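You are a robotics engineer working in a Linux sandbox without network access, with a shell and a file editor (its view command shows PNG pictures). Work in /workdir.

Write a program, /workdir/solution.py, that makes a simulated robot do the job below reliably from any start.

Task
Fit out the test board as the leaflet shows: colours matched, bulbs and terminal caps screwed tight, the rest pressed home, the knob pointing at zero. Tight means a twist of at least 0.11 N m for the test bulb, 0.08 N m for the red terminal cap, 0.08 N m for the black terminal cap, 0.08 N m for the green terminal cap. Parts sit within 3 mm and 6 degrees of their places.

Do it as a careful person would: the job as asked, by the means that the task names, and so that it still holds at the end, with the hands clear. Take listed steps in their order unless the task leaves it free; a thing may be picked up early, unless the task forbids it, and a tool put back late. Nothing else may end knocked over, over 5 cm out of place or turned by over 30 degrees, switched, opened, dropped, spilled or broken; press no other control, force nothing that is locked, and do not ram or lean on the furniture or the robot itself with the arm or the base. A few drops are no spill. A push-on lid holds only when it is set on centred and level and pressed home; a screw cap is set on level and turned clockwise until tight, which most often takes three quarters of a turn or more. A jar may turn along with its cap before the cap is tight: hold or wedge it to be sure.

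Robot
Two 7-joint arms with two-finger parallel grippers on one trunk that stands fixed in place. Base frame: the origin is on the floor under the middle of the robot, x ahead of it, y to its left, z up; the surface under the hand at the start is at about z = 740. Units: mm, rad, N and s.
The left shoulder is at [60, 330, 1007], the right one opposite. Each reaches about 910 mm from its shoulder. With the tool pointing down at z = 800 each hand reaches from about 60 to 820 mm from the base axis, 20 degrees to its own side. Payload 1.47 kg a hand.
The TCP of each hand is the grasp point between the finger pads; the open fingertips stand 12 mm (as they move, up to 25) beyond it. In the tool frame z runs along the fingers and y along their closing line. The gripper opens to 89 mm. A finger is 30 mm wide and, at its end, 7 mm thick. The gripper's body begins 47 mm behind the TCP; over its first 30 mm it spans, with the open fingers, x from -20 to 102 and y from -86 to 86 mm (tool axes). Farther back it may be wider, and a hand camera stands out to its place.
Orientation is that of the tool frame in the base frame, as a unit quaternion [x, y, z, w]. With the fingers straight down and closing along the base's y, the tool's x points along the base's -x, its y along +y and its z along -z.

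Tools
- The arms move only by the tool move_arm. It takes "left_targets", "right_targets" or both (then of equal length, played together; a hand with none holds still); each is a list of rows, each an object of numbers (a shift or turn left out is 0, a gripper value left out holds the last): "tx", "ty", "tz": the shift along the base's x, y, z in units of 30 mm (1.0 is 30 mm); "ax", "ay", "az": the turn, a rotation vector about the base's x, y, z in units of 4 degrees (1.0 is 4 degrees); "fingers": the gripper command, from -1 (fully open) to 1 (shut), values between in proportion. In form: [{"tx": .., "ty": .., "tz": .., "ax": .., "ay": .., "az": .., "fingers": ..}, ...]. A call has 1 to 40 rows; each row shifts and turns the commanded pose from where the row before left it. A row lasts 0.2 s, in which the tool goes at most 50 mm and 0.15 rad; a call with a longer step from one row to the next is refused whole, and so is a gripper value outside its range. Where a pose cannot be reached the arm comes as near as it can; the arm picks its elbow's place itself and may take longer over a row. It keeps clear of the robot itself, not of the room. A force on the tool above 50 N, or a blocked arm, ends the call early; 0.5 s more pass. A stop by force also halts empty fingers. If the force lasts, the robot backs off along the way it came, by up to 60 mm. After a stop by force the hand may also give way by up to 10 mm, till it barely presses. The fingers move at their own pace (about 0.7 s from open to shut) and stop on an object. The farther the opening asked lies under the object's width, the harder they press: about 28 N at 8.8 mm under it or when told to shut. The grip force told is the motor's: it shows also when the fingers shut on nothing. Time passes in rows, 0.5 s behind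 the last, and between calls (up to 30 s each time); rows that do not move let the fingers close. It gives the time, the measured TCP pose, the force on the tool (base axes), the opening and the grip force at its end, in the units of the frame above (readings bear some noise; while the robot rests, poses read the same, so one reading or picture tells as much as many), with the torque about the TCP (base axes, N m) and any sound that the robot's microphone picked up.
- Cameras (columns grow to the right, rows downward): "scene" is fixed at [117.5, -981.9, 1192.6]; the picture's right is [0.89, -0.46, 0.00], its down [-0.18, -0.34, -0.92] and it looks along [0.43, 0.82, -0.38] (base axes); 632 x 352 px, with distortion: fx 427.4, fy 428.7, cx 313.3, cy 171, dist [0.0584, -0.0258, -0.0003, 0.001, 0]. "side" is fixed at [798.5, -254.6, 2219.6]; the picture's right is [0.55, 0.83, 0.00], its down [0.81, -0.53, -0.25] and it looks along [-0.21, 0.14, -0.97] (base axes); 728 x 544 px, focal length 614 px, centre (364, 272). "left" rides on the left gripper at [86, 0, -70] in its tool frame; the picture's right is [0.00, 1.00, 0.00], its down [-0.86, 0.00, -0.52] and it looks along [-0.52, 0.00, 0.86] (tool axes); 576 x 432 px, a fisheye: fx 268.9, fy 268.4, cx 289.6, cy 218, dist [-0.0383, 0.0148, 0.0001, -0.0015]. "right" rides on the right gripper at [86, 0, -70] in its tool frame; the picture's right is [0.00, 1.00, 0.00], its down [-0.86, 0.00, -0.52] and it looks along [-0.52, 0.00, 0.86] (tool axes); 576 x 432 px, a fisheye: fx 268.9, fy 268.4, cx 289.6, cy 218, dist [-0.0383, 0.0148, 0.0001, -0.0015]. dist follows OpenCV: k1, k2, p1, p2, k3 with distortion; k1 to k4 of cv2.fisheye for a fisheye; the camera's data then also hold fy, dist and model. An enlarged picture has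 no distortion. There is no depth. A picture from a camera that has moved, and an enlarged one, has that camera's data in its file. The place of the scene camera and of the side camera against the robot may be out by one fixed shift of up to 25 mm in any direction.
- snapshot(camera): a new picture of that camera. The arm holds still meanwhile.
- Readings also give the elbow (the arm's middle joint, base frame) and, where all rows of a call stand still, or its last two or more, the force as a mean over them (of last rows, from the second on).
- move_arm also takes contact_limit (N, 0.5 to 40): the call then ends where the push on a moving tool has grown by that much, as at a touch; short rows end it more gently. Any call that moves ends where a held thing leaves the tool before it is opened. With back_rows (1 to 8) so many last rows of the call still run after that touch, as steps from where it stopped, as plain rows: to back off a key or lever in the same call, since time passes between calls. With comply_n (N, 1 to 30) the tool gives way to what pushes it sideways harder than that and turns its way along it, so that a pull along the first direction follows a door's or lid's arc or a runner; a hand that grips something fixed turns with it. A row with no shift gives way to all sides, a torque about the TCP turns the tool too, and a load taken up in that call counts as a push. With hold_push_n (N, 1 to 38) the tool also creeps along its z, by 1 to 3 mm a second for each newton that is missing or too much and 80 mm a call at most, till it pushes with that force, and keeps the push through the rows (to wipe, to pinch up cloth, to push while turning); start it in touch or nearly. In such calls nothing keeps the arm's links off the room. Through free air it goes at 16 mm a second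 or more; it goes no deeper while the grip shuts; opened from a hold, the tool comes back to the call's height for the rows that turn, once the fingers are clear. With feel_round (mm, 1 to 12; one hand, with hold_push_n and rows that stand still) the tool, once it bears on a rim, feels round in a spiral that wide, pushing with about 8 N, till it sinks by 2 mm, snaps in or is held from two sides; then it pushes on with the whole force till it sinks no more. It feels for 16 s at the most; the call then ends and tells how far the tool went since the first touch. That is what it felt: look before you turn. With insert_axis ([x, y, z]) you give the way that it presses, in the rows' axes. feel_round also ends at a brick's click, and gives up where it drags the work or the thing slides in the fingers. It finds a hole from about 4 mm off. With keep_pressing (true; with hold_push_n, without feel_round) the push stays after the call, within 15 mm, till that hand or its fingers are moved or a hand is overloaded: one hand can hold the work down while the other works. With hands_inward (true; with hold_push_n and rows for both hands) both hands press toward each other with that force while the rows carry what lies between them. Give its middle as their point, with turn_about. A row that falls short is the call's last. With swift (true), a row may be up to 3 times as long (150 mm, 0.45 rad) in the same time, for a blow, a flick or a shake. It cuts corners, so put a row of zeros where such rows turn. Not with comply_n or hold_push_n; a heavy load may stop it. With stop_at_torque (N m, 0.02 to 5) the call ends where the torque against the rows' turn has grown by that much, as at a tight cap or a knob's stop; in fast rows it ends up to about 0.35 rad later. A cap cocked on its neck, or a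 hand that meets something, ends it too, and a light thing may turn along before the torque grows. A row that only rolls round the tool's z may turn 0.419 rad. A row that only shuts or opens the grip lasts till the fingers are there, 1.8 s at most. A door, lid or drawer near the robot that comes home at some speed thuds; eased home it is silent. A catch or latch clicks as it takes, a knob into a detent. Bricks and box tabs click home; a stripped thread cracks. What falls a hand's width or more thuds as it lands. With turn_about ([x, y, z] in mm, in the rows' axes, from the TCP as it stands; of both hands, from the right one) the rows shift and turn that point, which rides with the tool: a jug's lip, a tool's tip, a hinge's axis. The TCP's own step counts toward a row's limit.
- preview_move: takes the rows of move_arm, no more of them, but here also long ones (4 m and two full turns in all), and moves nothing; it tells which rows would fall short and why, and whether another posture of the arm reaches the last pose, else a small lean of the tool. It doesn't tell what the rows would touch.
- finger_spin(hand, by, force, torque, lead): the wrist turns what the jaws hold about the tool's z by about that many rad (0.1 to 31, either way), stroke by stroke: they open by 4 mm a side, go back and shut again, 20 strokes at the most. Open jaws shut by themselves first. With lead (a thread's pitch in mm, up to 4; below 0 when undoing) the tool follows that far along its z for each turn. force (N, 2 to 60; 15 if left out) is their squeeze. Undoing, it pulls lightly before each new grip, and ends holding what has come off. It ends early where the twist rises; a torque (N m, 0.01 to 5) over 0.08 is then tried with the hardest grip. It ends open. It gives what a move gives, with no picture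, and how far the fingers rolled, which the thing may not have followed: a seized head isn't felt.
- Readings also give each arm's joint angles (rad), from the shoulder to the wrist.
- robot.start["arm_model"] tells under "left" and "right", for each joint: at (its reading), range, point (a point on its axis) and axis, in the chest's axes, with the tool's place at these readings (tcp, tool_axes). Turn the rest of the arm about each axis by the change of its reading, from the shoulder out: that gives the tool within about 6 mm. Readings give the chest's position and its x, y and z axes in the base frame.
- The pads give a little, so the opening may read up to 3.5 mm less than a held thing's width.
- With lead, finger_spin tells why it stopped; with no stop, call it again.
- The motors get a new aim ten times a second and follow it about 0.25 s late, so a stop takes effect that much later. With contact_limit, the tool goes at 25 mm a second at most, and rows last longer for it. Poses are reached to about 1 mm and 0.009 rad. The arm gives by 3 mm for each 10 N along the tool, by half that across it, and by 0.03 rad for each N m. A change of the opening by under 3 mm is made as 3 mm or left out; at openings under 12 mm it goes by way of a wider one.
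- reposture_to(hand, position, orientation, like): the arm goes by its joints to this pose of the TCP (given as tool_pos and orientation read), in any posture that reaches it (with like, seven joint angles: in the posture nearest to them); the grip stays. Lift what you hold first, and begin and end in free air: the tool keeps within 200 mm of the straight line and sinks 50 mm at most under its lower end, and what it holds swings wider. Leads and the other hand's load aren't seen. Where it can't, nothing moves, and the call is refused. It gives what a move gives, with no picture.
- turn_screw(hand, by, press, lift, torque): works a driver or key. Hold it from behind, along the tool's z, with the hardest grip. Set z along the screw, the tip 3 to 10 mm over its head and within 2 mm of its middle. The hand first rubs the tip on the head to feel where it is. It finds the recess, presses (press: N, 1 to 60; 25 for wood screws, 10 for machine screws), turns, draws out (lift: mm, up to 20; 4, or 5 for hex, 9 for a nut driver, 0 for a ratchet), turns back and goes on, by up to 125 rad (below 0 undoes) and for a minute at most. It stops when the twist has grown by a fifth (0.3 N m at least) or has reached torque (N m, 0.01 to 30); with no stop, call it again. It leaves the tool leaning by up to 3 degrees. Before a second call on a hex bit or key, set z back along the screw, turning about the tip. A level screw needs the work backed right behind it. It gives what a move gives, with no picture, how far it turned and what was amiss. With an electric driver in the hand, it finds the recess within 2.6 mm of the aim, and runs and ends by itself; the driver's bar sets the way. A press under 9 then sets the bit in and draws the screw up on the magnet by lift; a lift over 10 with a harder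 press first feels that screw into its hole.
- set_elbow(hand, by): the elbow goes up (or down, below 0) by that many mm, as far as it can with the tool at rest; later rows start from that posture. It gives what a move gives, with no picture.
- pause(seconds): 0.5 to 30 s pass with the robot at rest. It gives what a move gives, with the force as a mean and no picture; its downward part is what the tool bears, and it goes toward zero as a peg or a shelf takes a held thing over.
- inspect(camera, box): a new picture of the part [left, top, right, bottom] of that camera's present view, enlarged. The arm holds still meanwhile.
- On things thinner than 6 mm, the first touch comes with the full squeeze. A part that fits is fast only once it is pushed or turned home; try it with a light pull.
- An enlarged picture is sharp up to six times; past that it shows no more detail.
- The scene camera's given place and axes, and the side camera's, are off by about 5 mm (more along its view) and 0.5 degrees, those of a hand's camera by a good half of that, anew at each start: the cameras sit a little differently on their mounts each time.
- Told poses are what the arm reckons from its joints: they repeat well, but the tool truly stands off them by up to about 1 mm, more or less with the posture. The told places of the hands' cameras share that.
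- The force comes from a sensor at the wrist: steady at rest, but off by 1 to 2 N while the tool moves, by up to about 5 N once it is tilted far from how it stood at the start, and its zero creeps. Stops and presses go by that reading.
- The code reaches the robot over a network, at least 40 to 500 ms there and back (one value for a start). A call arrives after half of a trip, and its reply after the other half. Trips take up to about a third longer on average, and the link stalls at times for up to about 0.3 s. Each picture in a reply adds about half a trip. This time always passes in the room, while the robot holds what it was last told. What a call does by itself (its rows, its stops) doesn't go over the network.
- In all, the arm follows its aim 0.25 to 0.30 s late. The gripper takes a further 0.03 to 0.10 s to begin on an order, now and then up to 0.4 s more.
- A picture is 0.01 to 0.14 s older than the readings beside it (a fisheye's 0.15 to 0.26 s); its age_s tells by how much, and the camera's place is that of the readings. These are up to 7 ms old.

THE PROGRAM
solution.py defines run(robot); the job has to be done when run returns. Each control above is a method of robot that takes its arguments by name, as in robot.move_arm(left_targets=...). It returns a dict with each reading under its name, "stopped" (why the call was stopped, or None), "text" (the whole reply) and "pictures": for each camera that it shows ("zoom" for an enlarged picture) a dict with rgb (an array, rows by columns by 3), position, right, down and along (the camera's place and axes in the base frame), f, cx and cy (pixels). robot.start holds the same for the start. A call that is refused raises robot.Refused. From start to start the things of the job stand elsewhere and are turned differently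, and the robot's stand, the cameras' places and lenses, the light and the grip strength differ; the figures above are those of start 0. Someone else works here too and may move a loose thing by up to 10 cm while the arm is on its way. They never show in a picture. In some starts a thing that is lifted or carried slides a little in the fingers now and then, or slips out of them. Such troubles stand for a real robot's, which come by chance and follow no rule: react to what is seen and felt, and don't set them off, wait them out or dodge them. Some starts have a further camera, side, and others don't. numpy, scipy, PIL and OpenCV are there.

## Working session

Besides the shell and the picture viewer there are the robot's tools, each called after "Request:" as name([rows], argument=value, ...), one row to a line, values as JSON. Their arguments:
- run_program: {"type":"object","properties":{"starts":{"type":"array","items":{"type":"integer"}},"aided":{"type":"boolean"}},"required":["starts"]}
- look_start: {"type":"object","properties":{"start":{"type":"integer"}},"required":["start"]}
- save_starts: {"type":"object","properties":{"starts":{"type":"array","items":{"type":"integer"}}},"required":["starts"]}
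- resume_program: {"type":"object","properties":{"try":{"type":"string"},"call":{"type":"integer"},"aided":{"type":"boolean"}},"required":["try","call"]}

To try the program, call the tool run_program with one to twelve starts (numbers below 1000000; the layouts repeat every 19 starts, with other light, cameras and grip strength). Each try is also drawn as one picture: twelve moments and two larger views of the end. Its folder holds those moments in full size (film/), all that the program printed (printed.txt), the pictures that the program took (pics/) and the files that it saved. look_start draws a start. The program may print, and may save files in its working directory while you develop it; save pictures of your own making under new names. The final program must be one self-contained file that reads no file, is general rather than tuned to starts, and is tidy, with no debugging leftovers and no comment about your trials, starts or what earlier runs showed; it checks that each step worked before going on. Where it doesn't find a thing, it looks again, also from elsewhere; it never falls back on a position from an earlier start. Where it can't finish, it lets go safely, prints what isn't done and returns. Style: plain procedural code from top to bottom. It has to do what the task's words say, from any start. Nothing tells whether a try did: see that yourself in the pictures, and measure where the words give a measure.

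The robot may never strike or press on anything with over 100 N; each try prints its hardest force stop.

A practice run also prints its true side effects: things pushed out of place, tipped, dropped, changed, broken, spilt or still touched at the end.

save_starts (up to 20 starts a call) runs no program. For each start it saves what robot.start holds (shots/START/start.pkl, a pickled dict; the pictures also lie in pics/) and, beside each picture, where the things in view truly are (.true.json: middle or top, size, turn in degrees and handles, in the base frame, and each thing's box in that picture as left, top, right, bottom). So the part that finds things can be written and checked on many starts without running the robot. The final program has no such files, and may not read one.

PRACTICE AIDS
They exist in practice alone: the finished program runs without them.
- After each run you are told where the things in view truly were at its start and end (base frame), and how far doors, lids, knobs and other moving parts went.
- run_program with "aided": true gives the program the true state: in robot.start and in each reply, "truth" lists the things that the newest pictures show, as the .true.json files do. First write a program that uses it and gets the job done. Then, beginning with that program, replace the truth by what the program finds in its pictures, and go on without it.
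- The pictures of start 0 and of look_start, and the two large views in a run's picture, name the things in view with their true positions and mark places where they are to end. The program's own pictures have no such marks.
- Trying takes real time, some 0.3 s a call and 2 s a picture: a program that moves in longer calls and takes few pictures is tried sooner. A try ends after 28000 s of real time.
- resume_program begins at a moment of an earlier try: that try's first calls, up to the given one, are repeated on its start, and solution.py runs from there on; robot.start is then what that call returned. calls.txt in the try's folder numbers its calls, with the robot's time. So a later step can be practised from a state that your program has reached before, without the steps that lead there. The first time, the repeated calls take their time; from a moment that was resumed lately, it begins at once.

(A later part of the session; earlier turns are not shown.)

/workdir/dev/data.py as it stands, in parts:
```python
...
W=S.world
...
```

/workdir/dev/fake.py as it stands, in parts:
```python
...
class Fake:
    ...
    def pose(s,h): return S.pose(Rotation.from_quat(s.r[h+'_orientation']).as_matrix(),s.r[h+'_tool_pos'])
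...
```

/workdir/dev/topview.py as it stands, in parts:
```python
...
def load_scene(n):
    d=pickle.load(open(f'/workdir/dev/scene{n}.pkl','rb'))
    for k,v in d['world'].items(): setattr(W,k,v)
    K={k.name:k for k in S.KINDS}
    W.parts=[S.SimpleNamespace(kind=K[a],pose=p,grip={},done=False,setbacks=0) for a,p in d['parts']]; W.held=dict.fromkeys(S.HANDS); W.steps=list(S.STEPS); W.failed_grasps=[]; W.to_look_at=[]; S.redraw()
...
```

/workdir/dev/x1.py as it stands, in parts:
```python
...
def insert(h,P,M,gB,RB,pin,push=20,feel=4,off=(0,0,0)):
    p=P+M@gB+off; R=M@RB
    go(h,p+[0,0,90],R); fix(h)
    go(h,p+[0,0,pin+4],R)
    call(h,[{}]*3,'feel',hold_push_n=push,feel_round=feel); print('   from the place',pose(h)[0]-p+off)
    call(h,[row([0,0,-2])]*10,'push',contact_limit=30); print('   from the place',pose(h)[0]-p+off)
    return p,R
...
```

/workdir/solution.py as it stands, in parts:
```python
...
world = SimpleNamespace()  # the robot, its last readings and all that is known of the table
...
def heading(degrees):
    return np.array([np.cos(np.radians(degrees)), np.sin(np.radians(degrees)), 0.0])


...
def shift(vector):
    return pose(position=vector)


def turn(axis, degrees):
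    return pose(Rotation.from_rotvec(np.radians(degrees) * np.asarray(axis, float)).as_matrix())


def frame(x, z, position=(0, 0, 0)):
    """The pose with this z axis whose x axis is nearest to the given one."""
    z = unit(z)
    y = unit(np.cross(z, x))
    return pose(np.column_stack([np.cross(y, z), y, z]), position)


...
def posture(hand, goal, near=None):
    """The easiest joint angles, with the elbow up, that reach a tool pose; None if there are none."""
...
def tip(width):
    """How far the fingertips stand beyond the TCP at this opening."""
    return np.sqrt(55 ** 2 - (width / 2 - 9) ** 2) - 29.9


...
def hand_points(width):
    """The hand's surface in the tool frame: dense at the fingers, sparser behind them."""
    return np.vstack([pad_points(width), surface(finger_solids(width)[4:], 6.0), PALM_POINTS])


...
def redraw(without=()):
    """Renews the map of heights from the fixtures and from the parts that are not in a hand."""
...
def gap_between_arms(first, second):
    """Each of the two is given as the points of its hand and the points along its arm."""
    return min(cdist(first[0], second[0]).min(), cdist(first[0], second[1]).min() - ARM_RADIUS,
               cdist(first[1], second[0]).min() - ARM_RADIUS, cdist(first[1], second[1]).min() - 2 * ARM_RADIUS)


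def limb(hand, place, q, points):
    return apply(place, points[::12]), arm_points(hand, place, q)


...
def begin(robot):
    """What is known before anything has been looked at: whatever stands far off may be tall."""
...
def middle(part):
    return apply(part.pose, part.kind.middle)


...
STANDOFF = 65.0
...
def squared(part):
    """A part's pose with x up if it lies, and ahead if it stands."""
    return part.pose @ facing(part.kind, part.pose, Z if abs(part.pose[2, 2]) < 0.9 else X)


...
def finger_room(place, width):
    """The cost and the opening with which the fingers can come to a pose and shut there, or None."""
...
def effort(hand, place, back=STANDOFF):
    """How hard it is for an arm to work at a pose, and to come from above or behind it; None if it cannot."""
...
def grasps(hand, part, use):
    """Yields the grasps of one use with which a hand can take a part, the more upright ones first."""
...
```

View /workdir/pics/a.png

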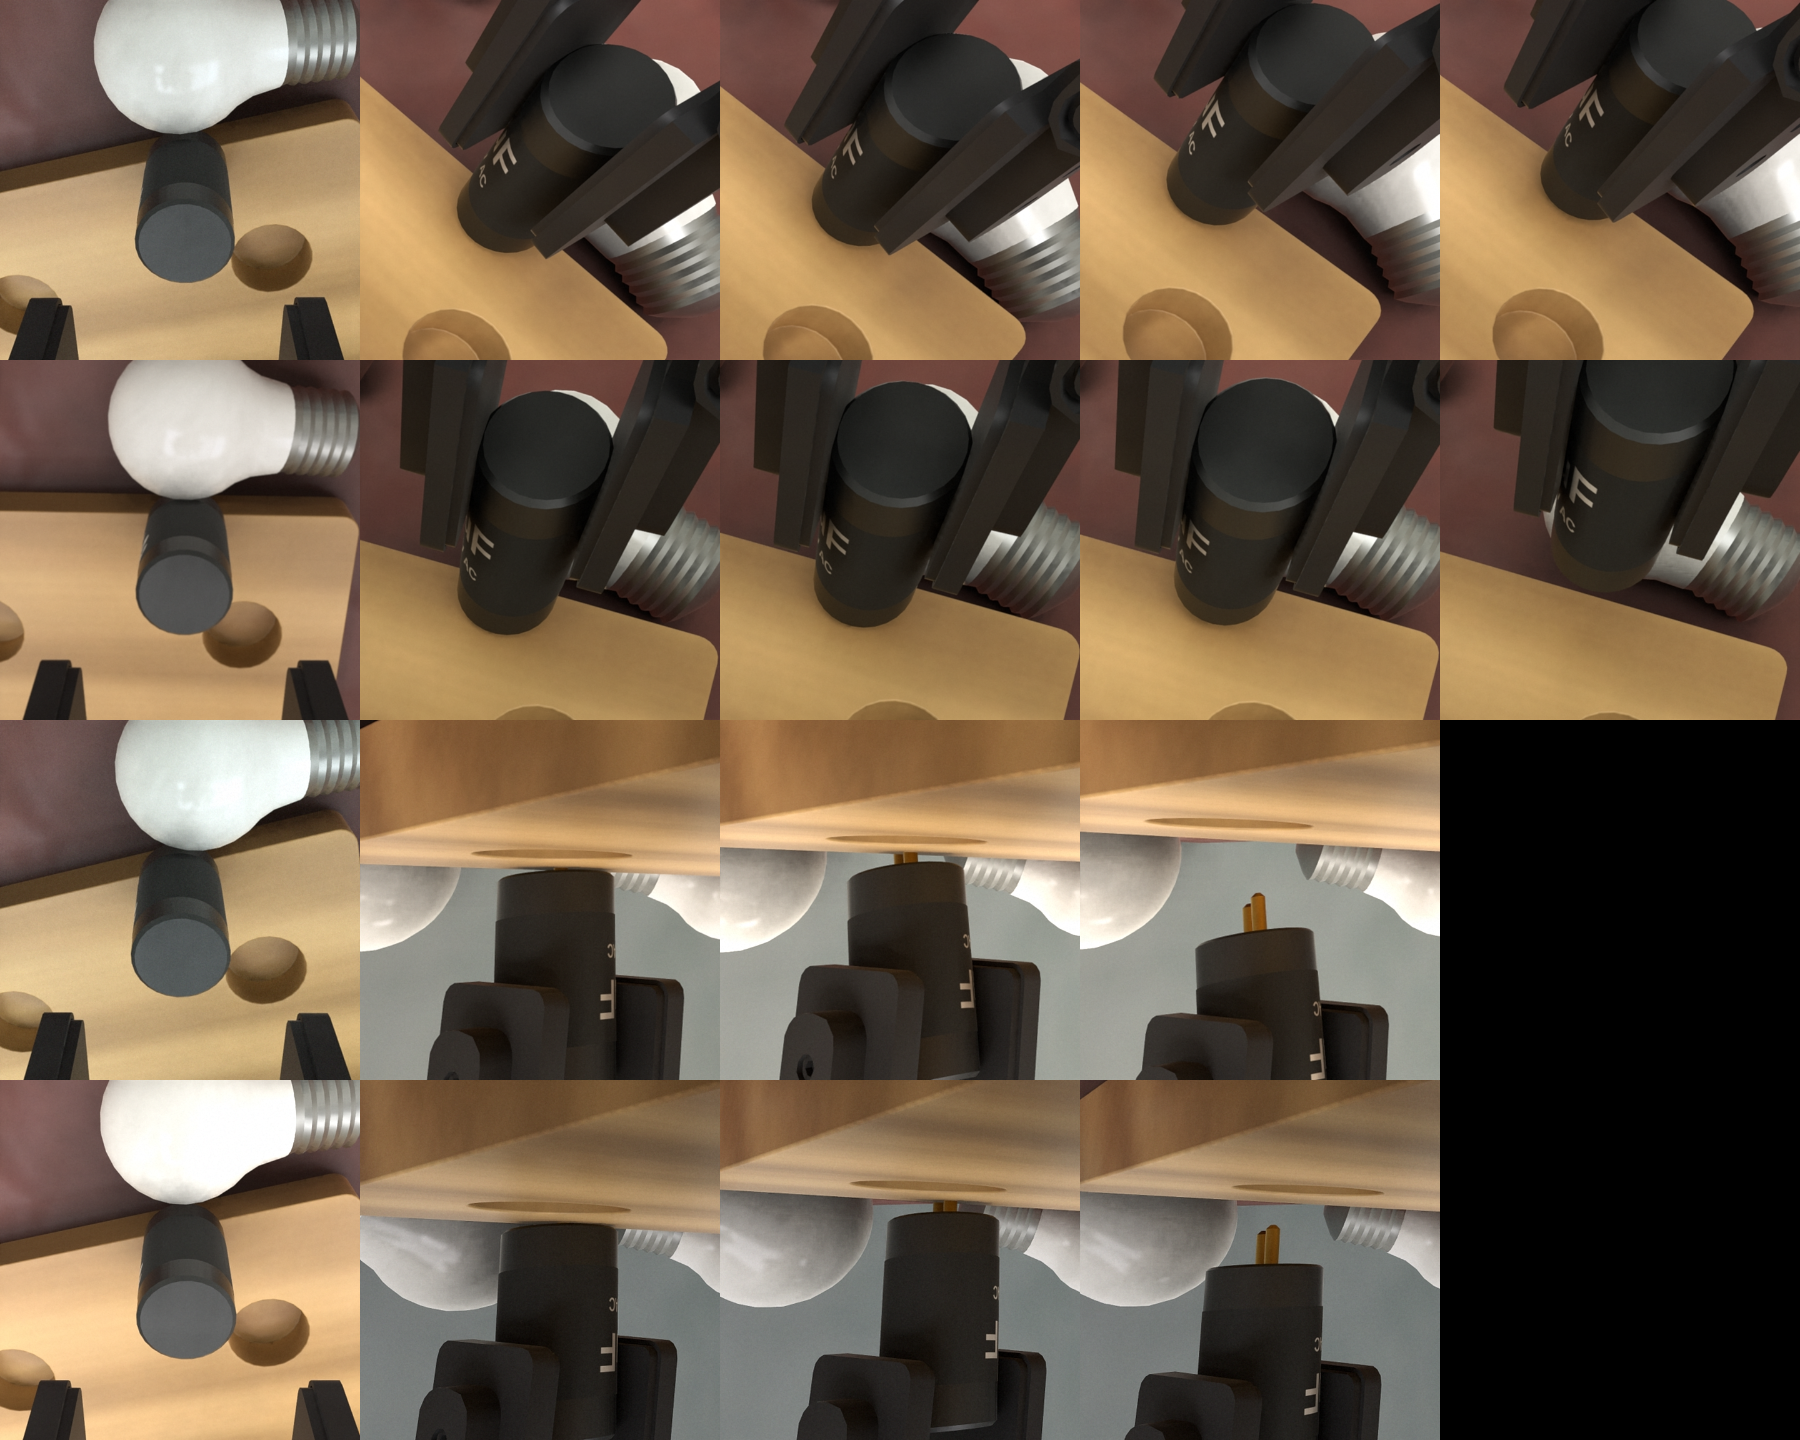

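```bash
cd /workdir; cat dev/topview.py | head -30; cat > /tmp/t.py <<'E'
import sys; sys.path.insert(0,'/workdir/dev')
from topview import *
from fake import Fake
import time
from solution import *
robot=Fake(14); S.begin(robot); load_scene(14)
part=[p for p in W.parts if p.kind.name=='black capacitor'][0]
part.pose[:2,3]=[660,312]
S.redraw([part]); t=time.time(); G=list(S.grasps('left',part,'axial')); print(len(G),time.time()-t); S.redraw()
print([(round(g.cost,1),round(np.degrees(np.arctan2(*(squared(part)@g.tool)[1::-1,0])))) for g in G])
grasp=min(G,key=lambda g:g.cost); hand='right'; taking=squared(part)@grasp.tool
taker = [limb(grasp.hand, stop, posture(grasp.hand, taking), hand_points(round(grasp.gap))) for stop in (taking, shift(STANDOFF * Z) @ taking)]
rack = min((rack[1::2].mean(0) for rack in world.racks), key=lambda top: np.linalg.norm(top - middle(part)))
for share in (0.6,0.5,0.4,0.3,0.2):
    spot=rack + share * (middle(part) - rack) * [1, 1, 0]
    for tilt,yaw in product((45,55,60,65,70),range(0,91,15)):
        place=frame(heading(yaw), -Z, spot) @ turn(Y, tilt) @ shift([15 * np.sign(tilt), 0, -tip(0)])
        q=posture(hand,place)
        if q is None: continue
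        e=effort(hand,place)
        print(share,tilt,yaw,finger_room(shift(3*Z)@place,0),None if e is None else round(e,1),[round(gap_between_arms(limb(hand, place, q, hand_points(0)), o)) for o in taker],q.round(2))
E
OMP_NUM_THREADS=1 python3 /tmp/t.py
```

```text
import sys; sys.path.insert(0,'/workdir/dev')
from data import *
RUN={n:(f'runs/013_start{n}' if n in(4,8) or n>9 else f'runs/012_start{n}') for n in range(19)}
def load_scene(n):
    d=pickle.load(open(f'/workdir/dev/scene{n}.pkl','rb'))
    for k,v in d['world'].items(): setattr(W,k,v)
    K={k.name:k for k in S.KINDS}
    W.parts=[S.SimpleNamespace(kind=K[a],pose=p,grip={},done=False,setbacks=0) for a,p in d['parts']]; W.held=dict.fromkeys(S.HANDS); W.steps=list(S.STEPS); W.failed_grasps=[]; W.to_look_at=[]; S.redraw()
def top(n,step=1.3):
    V=views(RUN[n])[:24]; load_scene(n); corner=np.array([190.,-680]); shape=(int(760/step),int(1360/step))
    best=np.full(shape,1e9); im=np.zeros(shape+(3,),np.uint8); g=np.moveaxis(np.indices(shape),0,-1)*step+corner
    for v in V:
        a=S.overhead(v,v.rgb,corner,shape,step,748); d=np.linalg.norm(g-S.eye(v)[:2,3],axis=-1); d[~np.isfinite(a[...,0])]=1e9
        m=d<best; im[m]=a[m]; best[m]=d[m]
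    for p in W.parts:
        c=(S.middle(p)[:2]-corner)/step; cv2.circle(im,(int(c[1]),int(c[0])),int(p.kind.radius/step+3),(0,255,255),1)
    return im[::-1,::-1]
if __name__=='__main__':
    mont([top(int(n)) for n in sys.argv[1:]],2,'/workdir/pics/a.png')
0 0.029673337936401367
[]Traceback (most recent call last):
  File "/tmp/t.py", line 11, in <module>
    grasp=min(G,key=lambda g:g.cost); hand='right'; taking=squared(part)@grasp.tool
ValueError: min() iterable argument is empty
```

```bash
cd /workdir; sed -i 's/^part.pose\[:2,3\]=\[660,312\]/print(part.pose,[(p.kind.name,middle(p)) for p in W.parts if p.kind is BULB]); part.pose=shift([660,312,757]); b=[p for p in W.parts if p.kind is BULB and middle(p)[1]<400][0]; b.pose=shift([701-middle(b)[0],0,0])@b.pose/' /tmp/t.py; OMP_NUM_THREADS=1 python3 /tmp/t.py
```

```text
[[ -0.02   1.     0.   657.57]
 [ -1.    -0.02  -0.   261.31]
 [ -0.    -0.     1.   755.7 ]
 [  0.     0.     0.     1.  ]] [('bulb', array([717.47, 430.34, 759.47])), ('bulb', array([678.51, 299.01, 759.85]))]
30 0.16129517555236816
[(np.float64(0.0), 0), (np.float64(2.6), 24), (np.float64(11.2), 60), (np.float64(11.3), 72), (np.float64(8.3), 84), (np.float64(8.3), 96), (np.float64(11.4), 108), (np.float64(11.4), 120), (np.float64(6.9), 144), (np.float64(5.1), 156), (np.float64(3.8), 168), (np.float64(5.5), 180), (np.float64(4.6), -156), (np.float64(6.2), -144), (np.float64(9.0), -132), (np.float64(8.3), -96), (np.float64(11.2), -72), (np.float64(11.2), -60), (np.float64(11.2), -48), (np.float64(6.1), -36), (np.float64(3.1), -24), (np.float64(0.0), -12), (np.float64(0.1), 12), (np.float64(5.6), 36), (np.float64(8.2), 48), (np.float64(11.5), 132), (np.float64(11.4), -120), (np.float64(11.4), -108), (np.float64(8.3), -84), (np.float64(3.2), -168)]
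0.6 45 15 (6, 14) 1.7 [6, 21] [ 1.07  1.27 -0.31  0.85 -0.52  0.5   1.2 ]
0.6 45 30 (6, 14) 1.0 [7, 22] [ 1.04  1.2  -0.29  1.05 -0.38  0.21  0.85]
0.6 45 45 (6, 14) 0.4 [9, 25] [ 0.92  1.17 -0.09  1.13 -0.07  0.06  0.2 ]
0.6 45 60 (6, 14) 0.6 [10, 25] [ 0.73  1.18  0.21  1.11  0.2   0.1  -0.5 ]
0.6 45 75 (6, 14) 1.3 [6, 25] [ 0.67  1.22  0.3   0.99  0.49  0.33 -1.05]
0.6 45 90 (6, 14) 2.6 [4, 20] [ 0.63  1.36  0.35  0.68  0.46  0.66 -1.25]
0.6 55 15 (6, 14) 2.3 [3, 42] [ 1.16  1.25 -0.44  0.98 -0.84  0.38  1.6 ]
0.6 55 30 (6, 14) 1.6 [2, 41] [ 1.24  1.27 -0.65  1.18 -0.33 -0.05  1.1 ]
0.6 55 45 (6, 14) 0.2 [2, 40] [ 0.98  1.19 -0.16  1.24  0.08 -0.23  0.12]
0.6 55 60 (6, 14) 0.7 [2, 38] [ 0.58  1.23  0.43  1.23 -0.05 -0.18 -0.45]
0.6 55 75 (6, 14) 2.2 [2, 31] [ 0.56  1.23  0.52  1.08  0.84  0.16 -1.55]
0.6 55 90 (6, 14) 2.4 [3, 23] [ 0.56  1.31  0.41  0.86  0.78  0.55 -1.6 ]
0.6 60 15 (6, 14) 2.8 [16, 53] [ 1.19  1.26 -0.49  1.   -1.03  0.38  1.82]
0.6 60 30 (6, 14) 1.9 [15, 50] [ 1.36  1.37 -0.81  1.24  0.04 -0.15  0.92]
0.6 60 45 (6, 14) None [15, 47] [ 0.97  1.23 -0.12  1.25  0.18 -0.37 -0.  ]
0.6 60 60 (6, 14) None [14, 43] [ 0.56  1.28  0.4   1.23 -0.35 -0.3  -0.18]
0.6 60 75 (6, 14) 3.3 [14, 33] [ 0.54  1.24  0.54  1.06  1.2   0.18 -1.93]
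0.6 60 90 (6, 14) 2.7 [14, 24] [ 0.53  1.31  0.44  0.89  0.94  0.55 -1.78]
0.6 65 0 (6, 14) 4.2 [29, 65] [ 1.23  1.51 -0.61  0.61 -0.69  0.78  1.75]
0.6 65 15 (6, 14) 3.5 [29, 65] [ 1.2   1.26 -0.46  1.01 -1.28  0.43  2.05]
0.6 65 30 (6, 14) None [28, 61] [ 1.43  1.47 -0.9   1.24  0.32 -0.22  0.8 ]
0.6 65 45 (6, 14) None [28, 57] [ 0.95  1.27 -0.06  1.23  0.22 -0.49 -0.08]
0.6 65 60 (6, 14) None [27, 51] [ 0.62  1.31  0.23  1.17 -0.56 -0.44  0.15]
0.6 65 75 (6, 14) None [27, 39] [ 0.67  1.18  0.25  1.06  1.74  0.38 -2.23]
0.6 65 90 (6, 14) None [22, 28] [ 0.53  1.31  0.42  0.91  1.14  0.59 -1.95]
0.6 70 0 None None [34, 72] [ 1.26  1.54 -0.66  0.61 -0.76  0.79  1.85]
0.6 70 15 None None [35, 72] [ 1.23  1.28 -0.48  1.02 -1.44  0.48  2.22]
0.6 70 30 None None [37, 72] [ 1.47  1.59 -0.99  1.21  0.57 -0.27  0.7 ]
0.6 70 45 None None [36, 67] [ 0.93  1.33 -0.03  1.2   0.21 -0.61 -0.1 ]
0.6 70 60 None None [34, 57] [ 0.69  1.37  0.08  1.11 -0.55 -0.58  0.27]
0.6 70 75 (6, 14) None [31, 48] [ 0.66  1.18  0.2   1.09  1.95  0.48 -2.4 ]
0.6 70 90 (6, 14) None [25, 36] [ 0.47  1.35  0.52  0.92  1.18  0.59 -2.08]
0.5 45 15 (6, 14) 1.6 [10, 32] [ 1.09  1.21 -0.3   0.97 -0.6   0.47  1.27]
0.5 45 30 (6, 14) 0.9 [8, 33] [ 1.08  1.15 -0.33  1.15 -0.4   0.17  0.9 ]
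0.5 45 45 (6, 14) 0.2 [5, 36] [ 0.95  1.12 -0.12  1.22 -0.07  0.02  0.22]
0.5 45 60 (6, 14) 0.4 [7, 37] [ 0.73  1.13  0.22  1.21  0.18  0.05 -0.48]
0.5 45 75 (6, 14) 1.2 [4, 37] [ 0.66  1.16  0.32  1.1   0.51  0.27 -1.08]
0.5 45 90 (6, 14) 1.8 [3, 27] [ 0.63  1.26  0.31  0.87  0.57  0.59 -1.33]
0.5 55 0 (6, 14) 3.0 [18, 55] [ 1.18  1.38 -0.4   0.7  -0.7   0.78  1.62]
0.5 55 15 (6, 14) 2.3 [17, 54] [ 1.19  1.2  -0.44  1.07 -0.91  0.37  1.67]
0.5 55 30 (6, 14) 1.5 [16, 53] [ 1.31  1.25 -0.69  1.28 -0.21 -0.09  1.02]
0.5 55 45 (6, 14) 0.1 [16, 52] [ 1.01  1.16 -0.17  1.32  0.12 -0.27  0.1 ]
0.5 55 60 (6, 14) 0.4 [15, 50] [ 0.59  1.19  0.38  1.31 -0.16 -0.23 -0.3 ]
0.5 55 75 (6, 14) 2.3 [14, 43] [ 0.52  1.2   0.58  1.17  0.85  0.1  -1.6 ]
0.5 55 90 (6, 14) 2.3 [13, 37] [ 0.56  1.24  0.4   0.99  0.87  0.51 -1.68]
0.5 60 0 (6, 14) 3.0 [31, 61] [ 1.21  1.38 -0.43  0.74 -0.81  0.77  1.75]
0.5 60 15 (6, 14) 2.8 [30, 63] [ 1.22  1.21 -0.48  1.08 -1.11  0.38  1.9 ]
0.5 60 30 (6, 14) 1.8 [29, 64] [ 1.41  1.35 -0.81  1.31  0.13 -0.18  0.85]
0.5 60 45 (6, 14) None [28, 61] [ 0.99  1.19 -0.12  1.32  0.22 -0.41 -0.03]
0.5 60 60 (6, 14) None [26, 56] [ 0.6   1.22  0.31  1.3  -0.4  -0.36 -0.05]
0.5 60 75 (6, 14) 3.8 [23, 46] [ 0.6   1.17  0.43  1.12  1.46  0.22 -2.08]
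0.5 60 90 (6, 14) 2.7 [20, 36] [ 0.52  1.25  0.45  1.01  1.01  0.51 -1.85]
0.5 65 0 (6, 14) 3.2 [44, 71] [ 1.26  1.41 -0.52  0.77 -0.85  0.77  1.85]
0.5 65 15 (6, 14) 3.6 [43, 73] [ 1.19  1.2  -0.37  1.08 -1.42  0.48  2.12]
0.5 65 30 (6, 14) None [42, 74] [ 1.47  1.45 -0.88  1.3   0.42 -0.25  0.7 ]
0.5 65 45 (6, 14) None [40, 71] [ 0.97  1.24 -0.07  1.31  0.23 -0.53 -0.08]
0.5 65 60 (6, 14) None [38, 65] [ 0.67  1.26  0.15  1.26 -0.5  -0.51  0.17]
0.5 65 75 (6, 14) None [35, 52] [ 0.63  1.15  0.31  1.13  1.8   0.35 -2.33]
0.5 65 90 (6, 14) None [28, 40] [ 0.5   1.25  0.44  1.02  1.2   0.55 -2.03]
0.5 70 0 None None [47, 79] [ 1.25  1.42 -0.43  0.75 -1.07  0.84  1.97]
0.5 70 15 None None [48, 80] [ 1.29  1.25 -0.53  1.09 -1.43  0.47  2.27]
0.5 70 30 None None [50, 80] [ 1.11  1.47 -0.    0.83  1.09 -0.62 -0.78]
0.5 70 45 None None [50, 80] [ 0.95  1.29 -0.03  1.27  0.22 -0.65 -0.1 ]
0.5 70 60 None None [49, 71] [ 0.72  1.32  0.06  1.21 -0.47 -0.64  0.22]
0.5 70 75 (6, 14) None [46, 61] [ 0.71  1.13  0.13  1.18  2.06  0.53 -2.45]
0.5 70 90 (6, 14) None [33, 47] [ 0.51  1.26  0.39  1.02  1.39  0.63 -2.18]
0.4 45 0 (6, 14) 2.5 [9, 44] [ 1.16  1.33 -0.36  0.71 -0.49  0.8   1.42]
0.4 45 15 (6, 14) 1.5 [7, 45] [ 1.13  1.16 -0.32  1.06 -0.62  0.44  1.32]
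0.4 45 30 (6, 14) 0.9 [10, 46] [ 1.12  1.11 -0.36  1.23 -0.42  0.14  0.95]
0.4 45 45 (6, 14) 0.1 [11, 45] [ 0.98  1.08 -0.14  1.31 -0.07 -0.02  0.25]
0.4 45 60 (6, 14) 0.3 [16, 45] [ 0.73  1.09  0.23  1.3   0.16  0.01 -0.45]
0.4 45 75 (6, 14) 1.1 [13, 44] [ 0.64  1.12  0.35  1.19  0.53  0.22 -1.1 ]
0.4 45 90 (6, 14) 1.6 [12, 35] [ 0.63  1.18  0.31  1.    0.63  0.53 -1.38]
0.4 55 0 (6, 14) 2.4 [32, 59] [ 1.21  1.3  -0.37  0.84 -0.78  0.76  1.7 ]
0.4 55 15 (6, 14) 2.3 [32, 60] [ 1.21  1.16 -0.43  1.14 -0.98  0.37  1.75]
0.4 55 30 (6, 14) 1.5 [31, 60] [ 1.38  1.24 -0.72  1.35 -0.09 -0.11  0.95]
0.4 55 45 (6, 14) 0.1 [30, 60] [ 1.04  1.12 -0.18  1.39  0.16 -0.31  0.07]
0.4 55 60 (6, 14) 0.4 [29, 60] [ 0.61  1.15  0.33  1.38 -0.22 -0.27 -0.2 ]
0.4 55 75 (6, 14) 1.9 [28, 56] [ 0.4   1.22  0.74  1.3   0.52 -0.01 -1.4 ]
0.4 55 90 (6, 14) 2.3 [27, 47] [ 0.56  1.18  0.39  1.09  0.96  0.48 -1.75]
0.4 60 0 (6, 14) 2.6 [45, 67] [ 1.24  1.31 -0.39  0.86 -0.91  0.77  1.82]
0.4 60 15 (6, 14) 2.9 [45, 68] [ 1.24  1.16 -0.45  1.15 -1.2   0.4   1.97]
0.4 60 30 (6, 14) None [44, 69] [ 1.46  1.34 -0.81  1.38  0.23 -0.2   0.77]
0.4 60 45 (6, 14) None [42, 70] [ 1.02  1.16 -0.12  1.39  0.24 -0.44 -0.03]
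0.4 60 60 (6, 14) None [39, 70] [ 0.65  1.18  0.22  1.37 -0.41 -0.41  0.05]
0.4 60 75 (6, 14) 4.3 [36, 60] [ 0.68  1.1   0.28  1.18  1.69  0.29 -2.18]
0.4 60 90 (6, 14) 2.7 [33, 50] [ 0.51  1.19  0.45  1.11  1.1   0.48 -1.93]
0.4 65 0 (6, 14) 2.9 [58, 76] [ 1.28  1.34 -0.45  0.87 -0.97  0.77  1.92]
0.4 65 15 (6, 14) 3.6 [58, 77] [ 1.23  1.16 -0.4   1.15 -1.44  0.48  2.17]
0.4 65 30 (6, 14) 2.7 [56, 79] [ 1.08  1.39  0.12  0.9   1.17 -0.62 -0.95]
0.4 65 45 (6, 14) None [54, 80] [ 0.99  1.2  -0.07  1.38  0.25 -0.57 -0.08]
0.4 65 60 (6, 14) None [51, 79] [ 0.7   1.22  0.12  1.34 -0.44 -0.55  0.15]
0.4 65 75 (6, 14) None [47, 66] [ 0.7   1.08  0.19  1.21  1.95  0.41 -2.38]
0.4 65 90 (6, 14) None [39, 53] [ 0.5   1.2   0.44  1.11  1.28  0.53 -2.1 ]
0.4 70 0 None None [61, 84] [ 1.3   1.36 -0.47  0.87 -1.06  0.82  2.02]
0.4 70 15 None None [62, 86] [ 1.23  1.17 -0.35  1.16 -1.62  0.58  2.32]
0.4 70 30 None None [63, 87] [ 1.08  1.42  0.09  0.96  0.98 -0.7  -0.73]
0.4 70 45 None None [63, 89] [ 0.97  1.26 -0.03  1.35  0.24 -0.69 -0.1 ]
0.4 70 60 None None [63, 85] [ 0.74  1.28  0.06  1.31 -0.42 -0.68  0.17]
0.4 70 75 (6, 14) None [58, 74] [ 0.77  1.07  0.03  1.26  2.16  0.58 -2.48]
0.4 70 90 (6, 14) None [43, 59] [ 0.42  1.25  0.56  1.12  1.3   0.53 -2.23]
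0.3 45 0 (6, 14) 1.9 [22, 53] [ 1.17  1.25 -0.31  0.85 -0.59  0.77  1.5 ]
0.3 45 15 (6, 14) 1.4 [21, 53] [ 1.17  1.11 -0.34  1.15 -0.65  0.42  1.37]
0.3 45 30 (6, 14) 0.8 [22, 52] [ 1.16  1.08 -0.39  1.3  -0.45  0.11  1.  ]
0.3 45 45 (6, 14) 0.1 [26, 52] [ 1.01  1.04 -0.17  1.38 -0.07 -0.05  0.27]
0.3 45 60 (6, 14) 0.2 [30, 51] [ 0.73  1.05  0.23  1.37  0.12 -0.04 -0.4 ]
0.3 45 75 (6, 14) 0.9 [28, 51] [ 0.62  1.08  0.39  1.28  0.52  0.16 -1.1 ]
0.3 45 90 (6, 14) 1.5 [26, 46] [ 0.63  1.12  0.3   1.11  0.69  0.49 -1.43]
0.3 55 0 (6, 14) 2.2 [47, 64] [ 1.25  1.25 -0.38  0.94 -0.81  0.74  1.75]
0.3 55 15 (6, 14) 2.3 [46, 65] [ 1.23  1.11 -0.41  1.2  -1.07  0.39  1.82]
0.3 55 30 (6, 14) 1.5 [46, 65] [ 1.43  1.23 -0.74  1.42 -0.01 -0.14  0.9 ]
0.3 55 45 (6, 14) 0.1 [45, 65] [ 1.06  1.09 -0.18  1.45  0.2  -0.34  0.05]
0.3 55 60 (6, 14) 0.3 [44, 64] [ 0.65  1.11  0.27  1.45 -0.27 -0.32 -0.1 ]
0.3 55 75 (6, 14) 1.8 [43, 63] [ 0.34  1.23  0.79  1.4   0.22 -0.08 -1.15]
0.3 55 90 (6, 14) 2.2 [38, 56] [ 0.54  1.13  0.43  1.18  1.    0.43 -1.8 ]
0.3 60 0 (6, 14) 2.5 [60, 74] [ 1.27  1.26 -0.39  0.96 -0.94  0.76  1.87]
0.3 60 15 (6, 14) 3.0 [59, 75] [ 1.22  1.11 -0.36  1.21 -1.33  0.45  2.05]
0.3 60 30 (6, 14) None [58, 75] [ 1.51  1.32 -0.81  1.44  0.29 -0.22  0.72]
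0.3 60 45 (6, 14) None [56, 75] [ 1.03  1.13 -0.11  1.45  0.27 -0.48 -0.05]
0.3 60 60 (6, 14) None [53, 74] [ 0.69  1.14  0.16  1.44 -0.39 -0.46  0.07]
0.3 60 75 (6, 14) 2.2 [50, 73] [ 0.24  1.34  0.9   1.44 -0.1  -0.17 -1.  ]
0.3 60 90 (6, 14) 2.8 [44, 61] [ 0.52  1.14  0.43  1.19  1.2   0.47 -2.  ]
0.3 65 0 (6, 14) 2.8 [72, 81] [ 1.32  1.29 -0.45  0.97 -1.    0.77  1.97]
0.3 65 15 (6, 14) 3.7 [72, 83] [ 1.2   1.11 -0.3   1.22 -1.55  0.55  2.22]
0.3 65 30 (6, 14) 2.2 [71, 84] [ 1.1   1.33  0.09  1.03  1.11 -0.65 -0.83]
0.3 65 45 (6, 14) None [68, 85] [ 1.    1.17 -0.05  1.44  0.28 -0.61 -0.1 ]
0.3 65 60 (6, 14) None [64, 86] [ 0.74  1.18  0.07  1.42 -0.4  -0.6   0.15]
0.3 65 75 (6, 14) None [60, 80] [ 0.7   1.41 -0.19  0.86 -1.22 -0.7   1.02]
0.3 65 90 (6, 14) None [50, 66] [ 0.52  1.14  0.39  1.19  1.4   0.54 -2.18]
0.3 70 0 None None [75, 90] [ 1.33  1.31 -0.45  0.96 -1.11  0.82  2.07]
0.3 70 15 None None [76, 92] [ 1.17  1.11 -0.2   1.23 -1.75  0.68  2.35]
0.3 70 30 None None [77, 94] [ 1.1   1.37  0.07  1.06  0.95 -0.74 -0.65]
0.3 70 45 None None [78, 95] [ 0.99  1.23 -0.03  1.41  0.26 -0.73 -0.1 ]
0.3 70 60 None None [76, 95] [ 0.76  1.24  0.04  1.39 -0.37 -0.72  0.15]
0.3 70 75 (6, 14) None [70, 86] [ 0.7   1.43 -0.16  0.91 -1.04 -0.77  0.82]
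0.3 70 90 (6, 14) None [54, 71] [ 0.42  1.2   0.54  1.2   1.4   0.54 -2.3 ]
0.2 45 0 (6, 14) 1.7 [36, 57] [ 1.2   1.19 -0.31  0.96 -0.63  0.75  1.55]
0.2 45 15 (6, 14) 1.4 [35, 56] [ 1.18  1.07 -0.32  1.21 -0.73  0.42  1.45]
0.2 45 30 (6, 14) 0.9 [36, 56] [ 1.21  1.05 -0.43  1.37 -0.47  0.09  1.05]
0.2 45 45 (6, 14) 0.2 [40, 55] [ 1.05  1.01 -0.2   1.45 -0.07 -0.08  0.3 ]
0.2 45 60 (6, 14) 0.2 [44, 54] [ 0.74  1.02  0.23  1.45  0.08 -0.08 -0.35]
0.2 45 75 (6, 14) 1.0 [42, 54] [ 0.6   1.05  0.43  1.36  0.51  0.11 -1.1 ]
0.2 45 90 (6, 14) 1.4 [41, 54] [ 0.62  1.08  0.34  1.2   0.7   0.44 -1.45]
0.2 55 0 (6, 14) 2.1 [61, 71] [ 1.28  1.2  -0.38  1.03 -0.85  0.73  1.8 ]
0.2 55 15 (6, 14) 2.3 [61, 72] [ 1.27  1.08 -0.43  1.26 -1.1   0.38  1.87]
0.2 55 30 (6, 14) 1.5 [60, 72] [ 1.49  1.21 -0.75  1.49  0.06 -0.16  0.85]
0.2 55 45 (6, 14) 0.1 [59, 71] [ 1.09  1.06 -0.18  1.51  0.24 -0.37  0.02]
0.2 55 60 (6, 14) 0.2 [58, 69] [ 0.69  1.07  0.22  1.51 -0.27 -0.36 -0.05]
0.2 55 75 (6, 14) 1.7 [57, 67] [ 0.31  1.22  0.78  1.48  0.01 -0.13 -0.95]
0.2 55 90 (6, 14) 2.3 [50, 65] [ 0.56  1.08  0.4   1.25  1.1   0.42 -1.88]
0.2 60 0 (6, 14) 2.4 [74, 79] [ 1.3   1.21 -0.38  1.04 -0.99  0.76  1.92]
0.2 60 15 (6, 14) 3.1 [74, 81] [ 1.24  1.07 -0.35  1.27 -1.38  0.47  2.1 ]
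0.2 60 30 (6, 14) 1.8 [73, 82] [ 1.56  1.3  -0.81  1.49  0.36 -0.24  0.67]
0.2 60 45 (6, 14) None [71, 82] [ 1.05  1.1  -0.1   1.51  0.3  -0.51 -0.08]
0.2 60 60 (6, 14) None [68, 80] [ 0.73  1.1   0.13  1.51 -0.35 -0.5   0.07]
0.2 60 75 (6, 14) 2.0 [64, 78] [ 0.23  1.32  0.86  1.5  -0.28 -0.21 -0.8 ]
0.2 60 90 (6, 14) 2.9 [55, 72] [ 0.54  1.09  0.39  1.26  1.31  0.47 -2.08]
0.2 65 0 (6, 14) 2.7 [85, 87] [ 1.34  1.24 -0.42  1.04 -1.06  0.78  2.02]
0.2 65 15 (6, 14) 3.5 [87, 90] [ 1.36  1.12 -0.52  1.28 -1.4   0.44  2.25]
0.2 65 30 (6, 14) 1.9 [85, 91] [ 1.13  1.28  0.05  1.14  1.07 -0.67 -0.73]
0.2 65 45 (6, 14) None [82, 92] [ 1.02  1.15 -0.05  1.5   0.29 -0.64 -0.1 ]
0.2 65 60 (6, 14) None [78, 92] [ 0.77  1.15  0.06  1.49 -0.35 -0.64  0.12]
0.2 65 75 (6, 14) None [73, 90] [ 0.71  1.31 -0.12  1.07 -1.11 -0.71  0.82]
0.2 65 90 (6, 14) None [60, 76] [ 0.45  1.13  0.51  1.27  1.36  0.47 -2.23]
0.2 70 0 None None [89, 97] [ 1.34  1.26 -0.4   1.03 -1.18  0.85  2.12]
0.2 70 15 None None [90, 100] [ 1.17  1.07 -0.15  1.29 -1.79  0.72  2.37]
0.2 70 30 None None [91, 102] [ 1.11  1.33  0.07  1.15  0.92 -0.78 -0.6 ]
0.2 70 45 None None [92, 102] [ 1.01  1.21 -0.03  1.47  0.27 -0.76 -0.1 ]
0.2 70 60 None None [89, 102] [ 0.79  1.21  0.03  1.46 -0.32 -0.76  0.12]
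0.2 70 75 (6, 14) None [81, 97] [ 0.69  1.35 -0.07  1.1  -0.98 -0.78  0.65]
0.2 70 90 (6, 14) None [67, 81] [ 0.67  1.08  0.1   1.28  1.79  0.77 -2.35]
```

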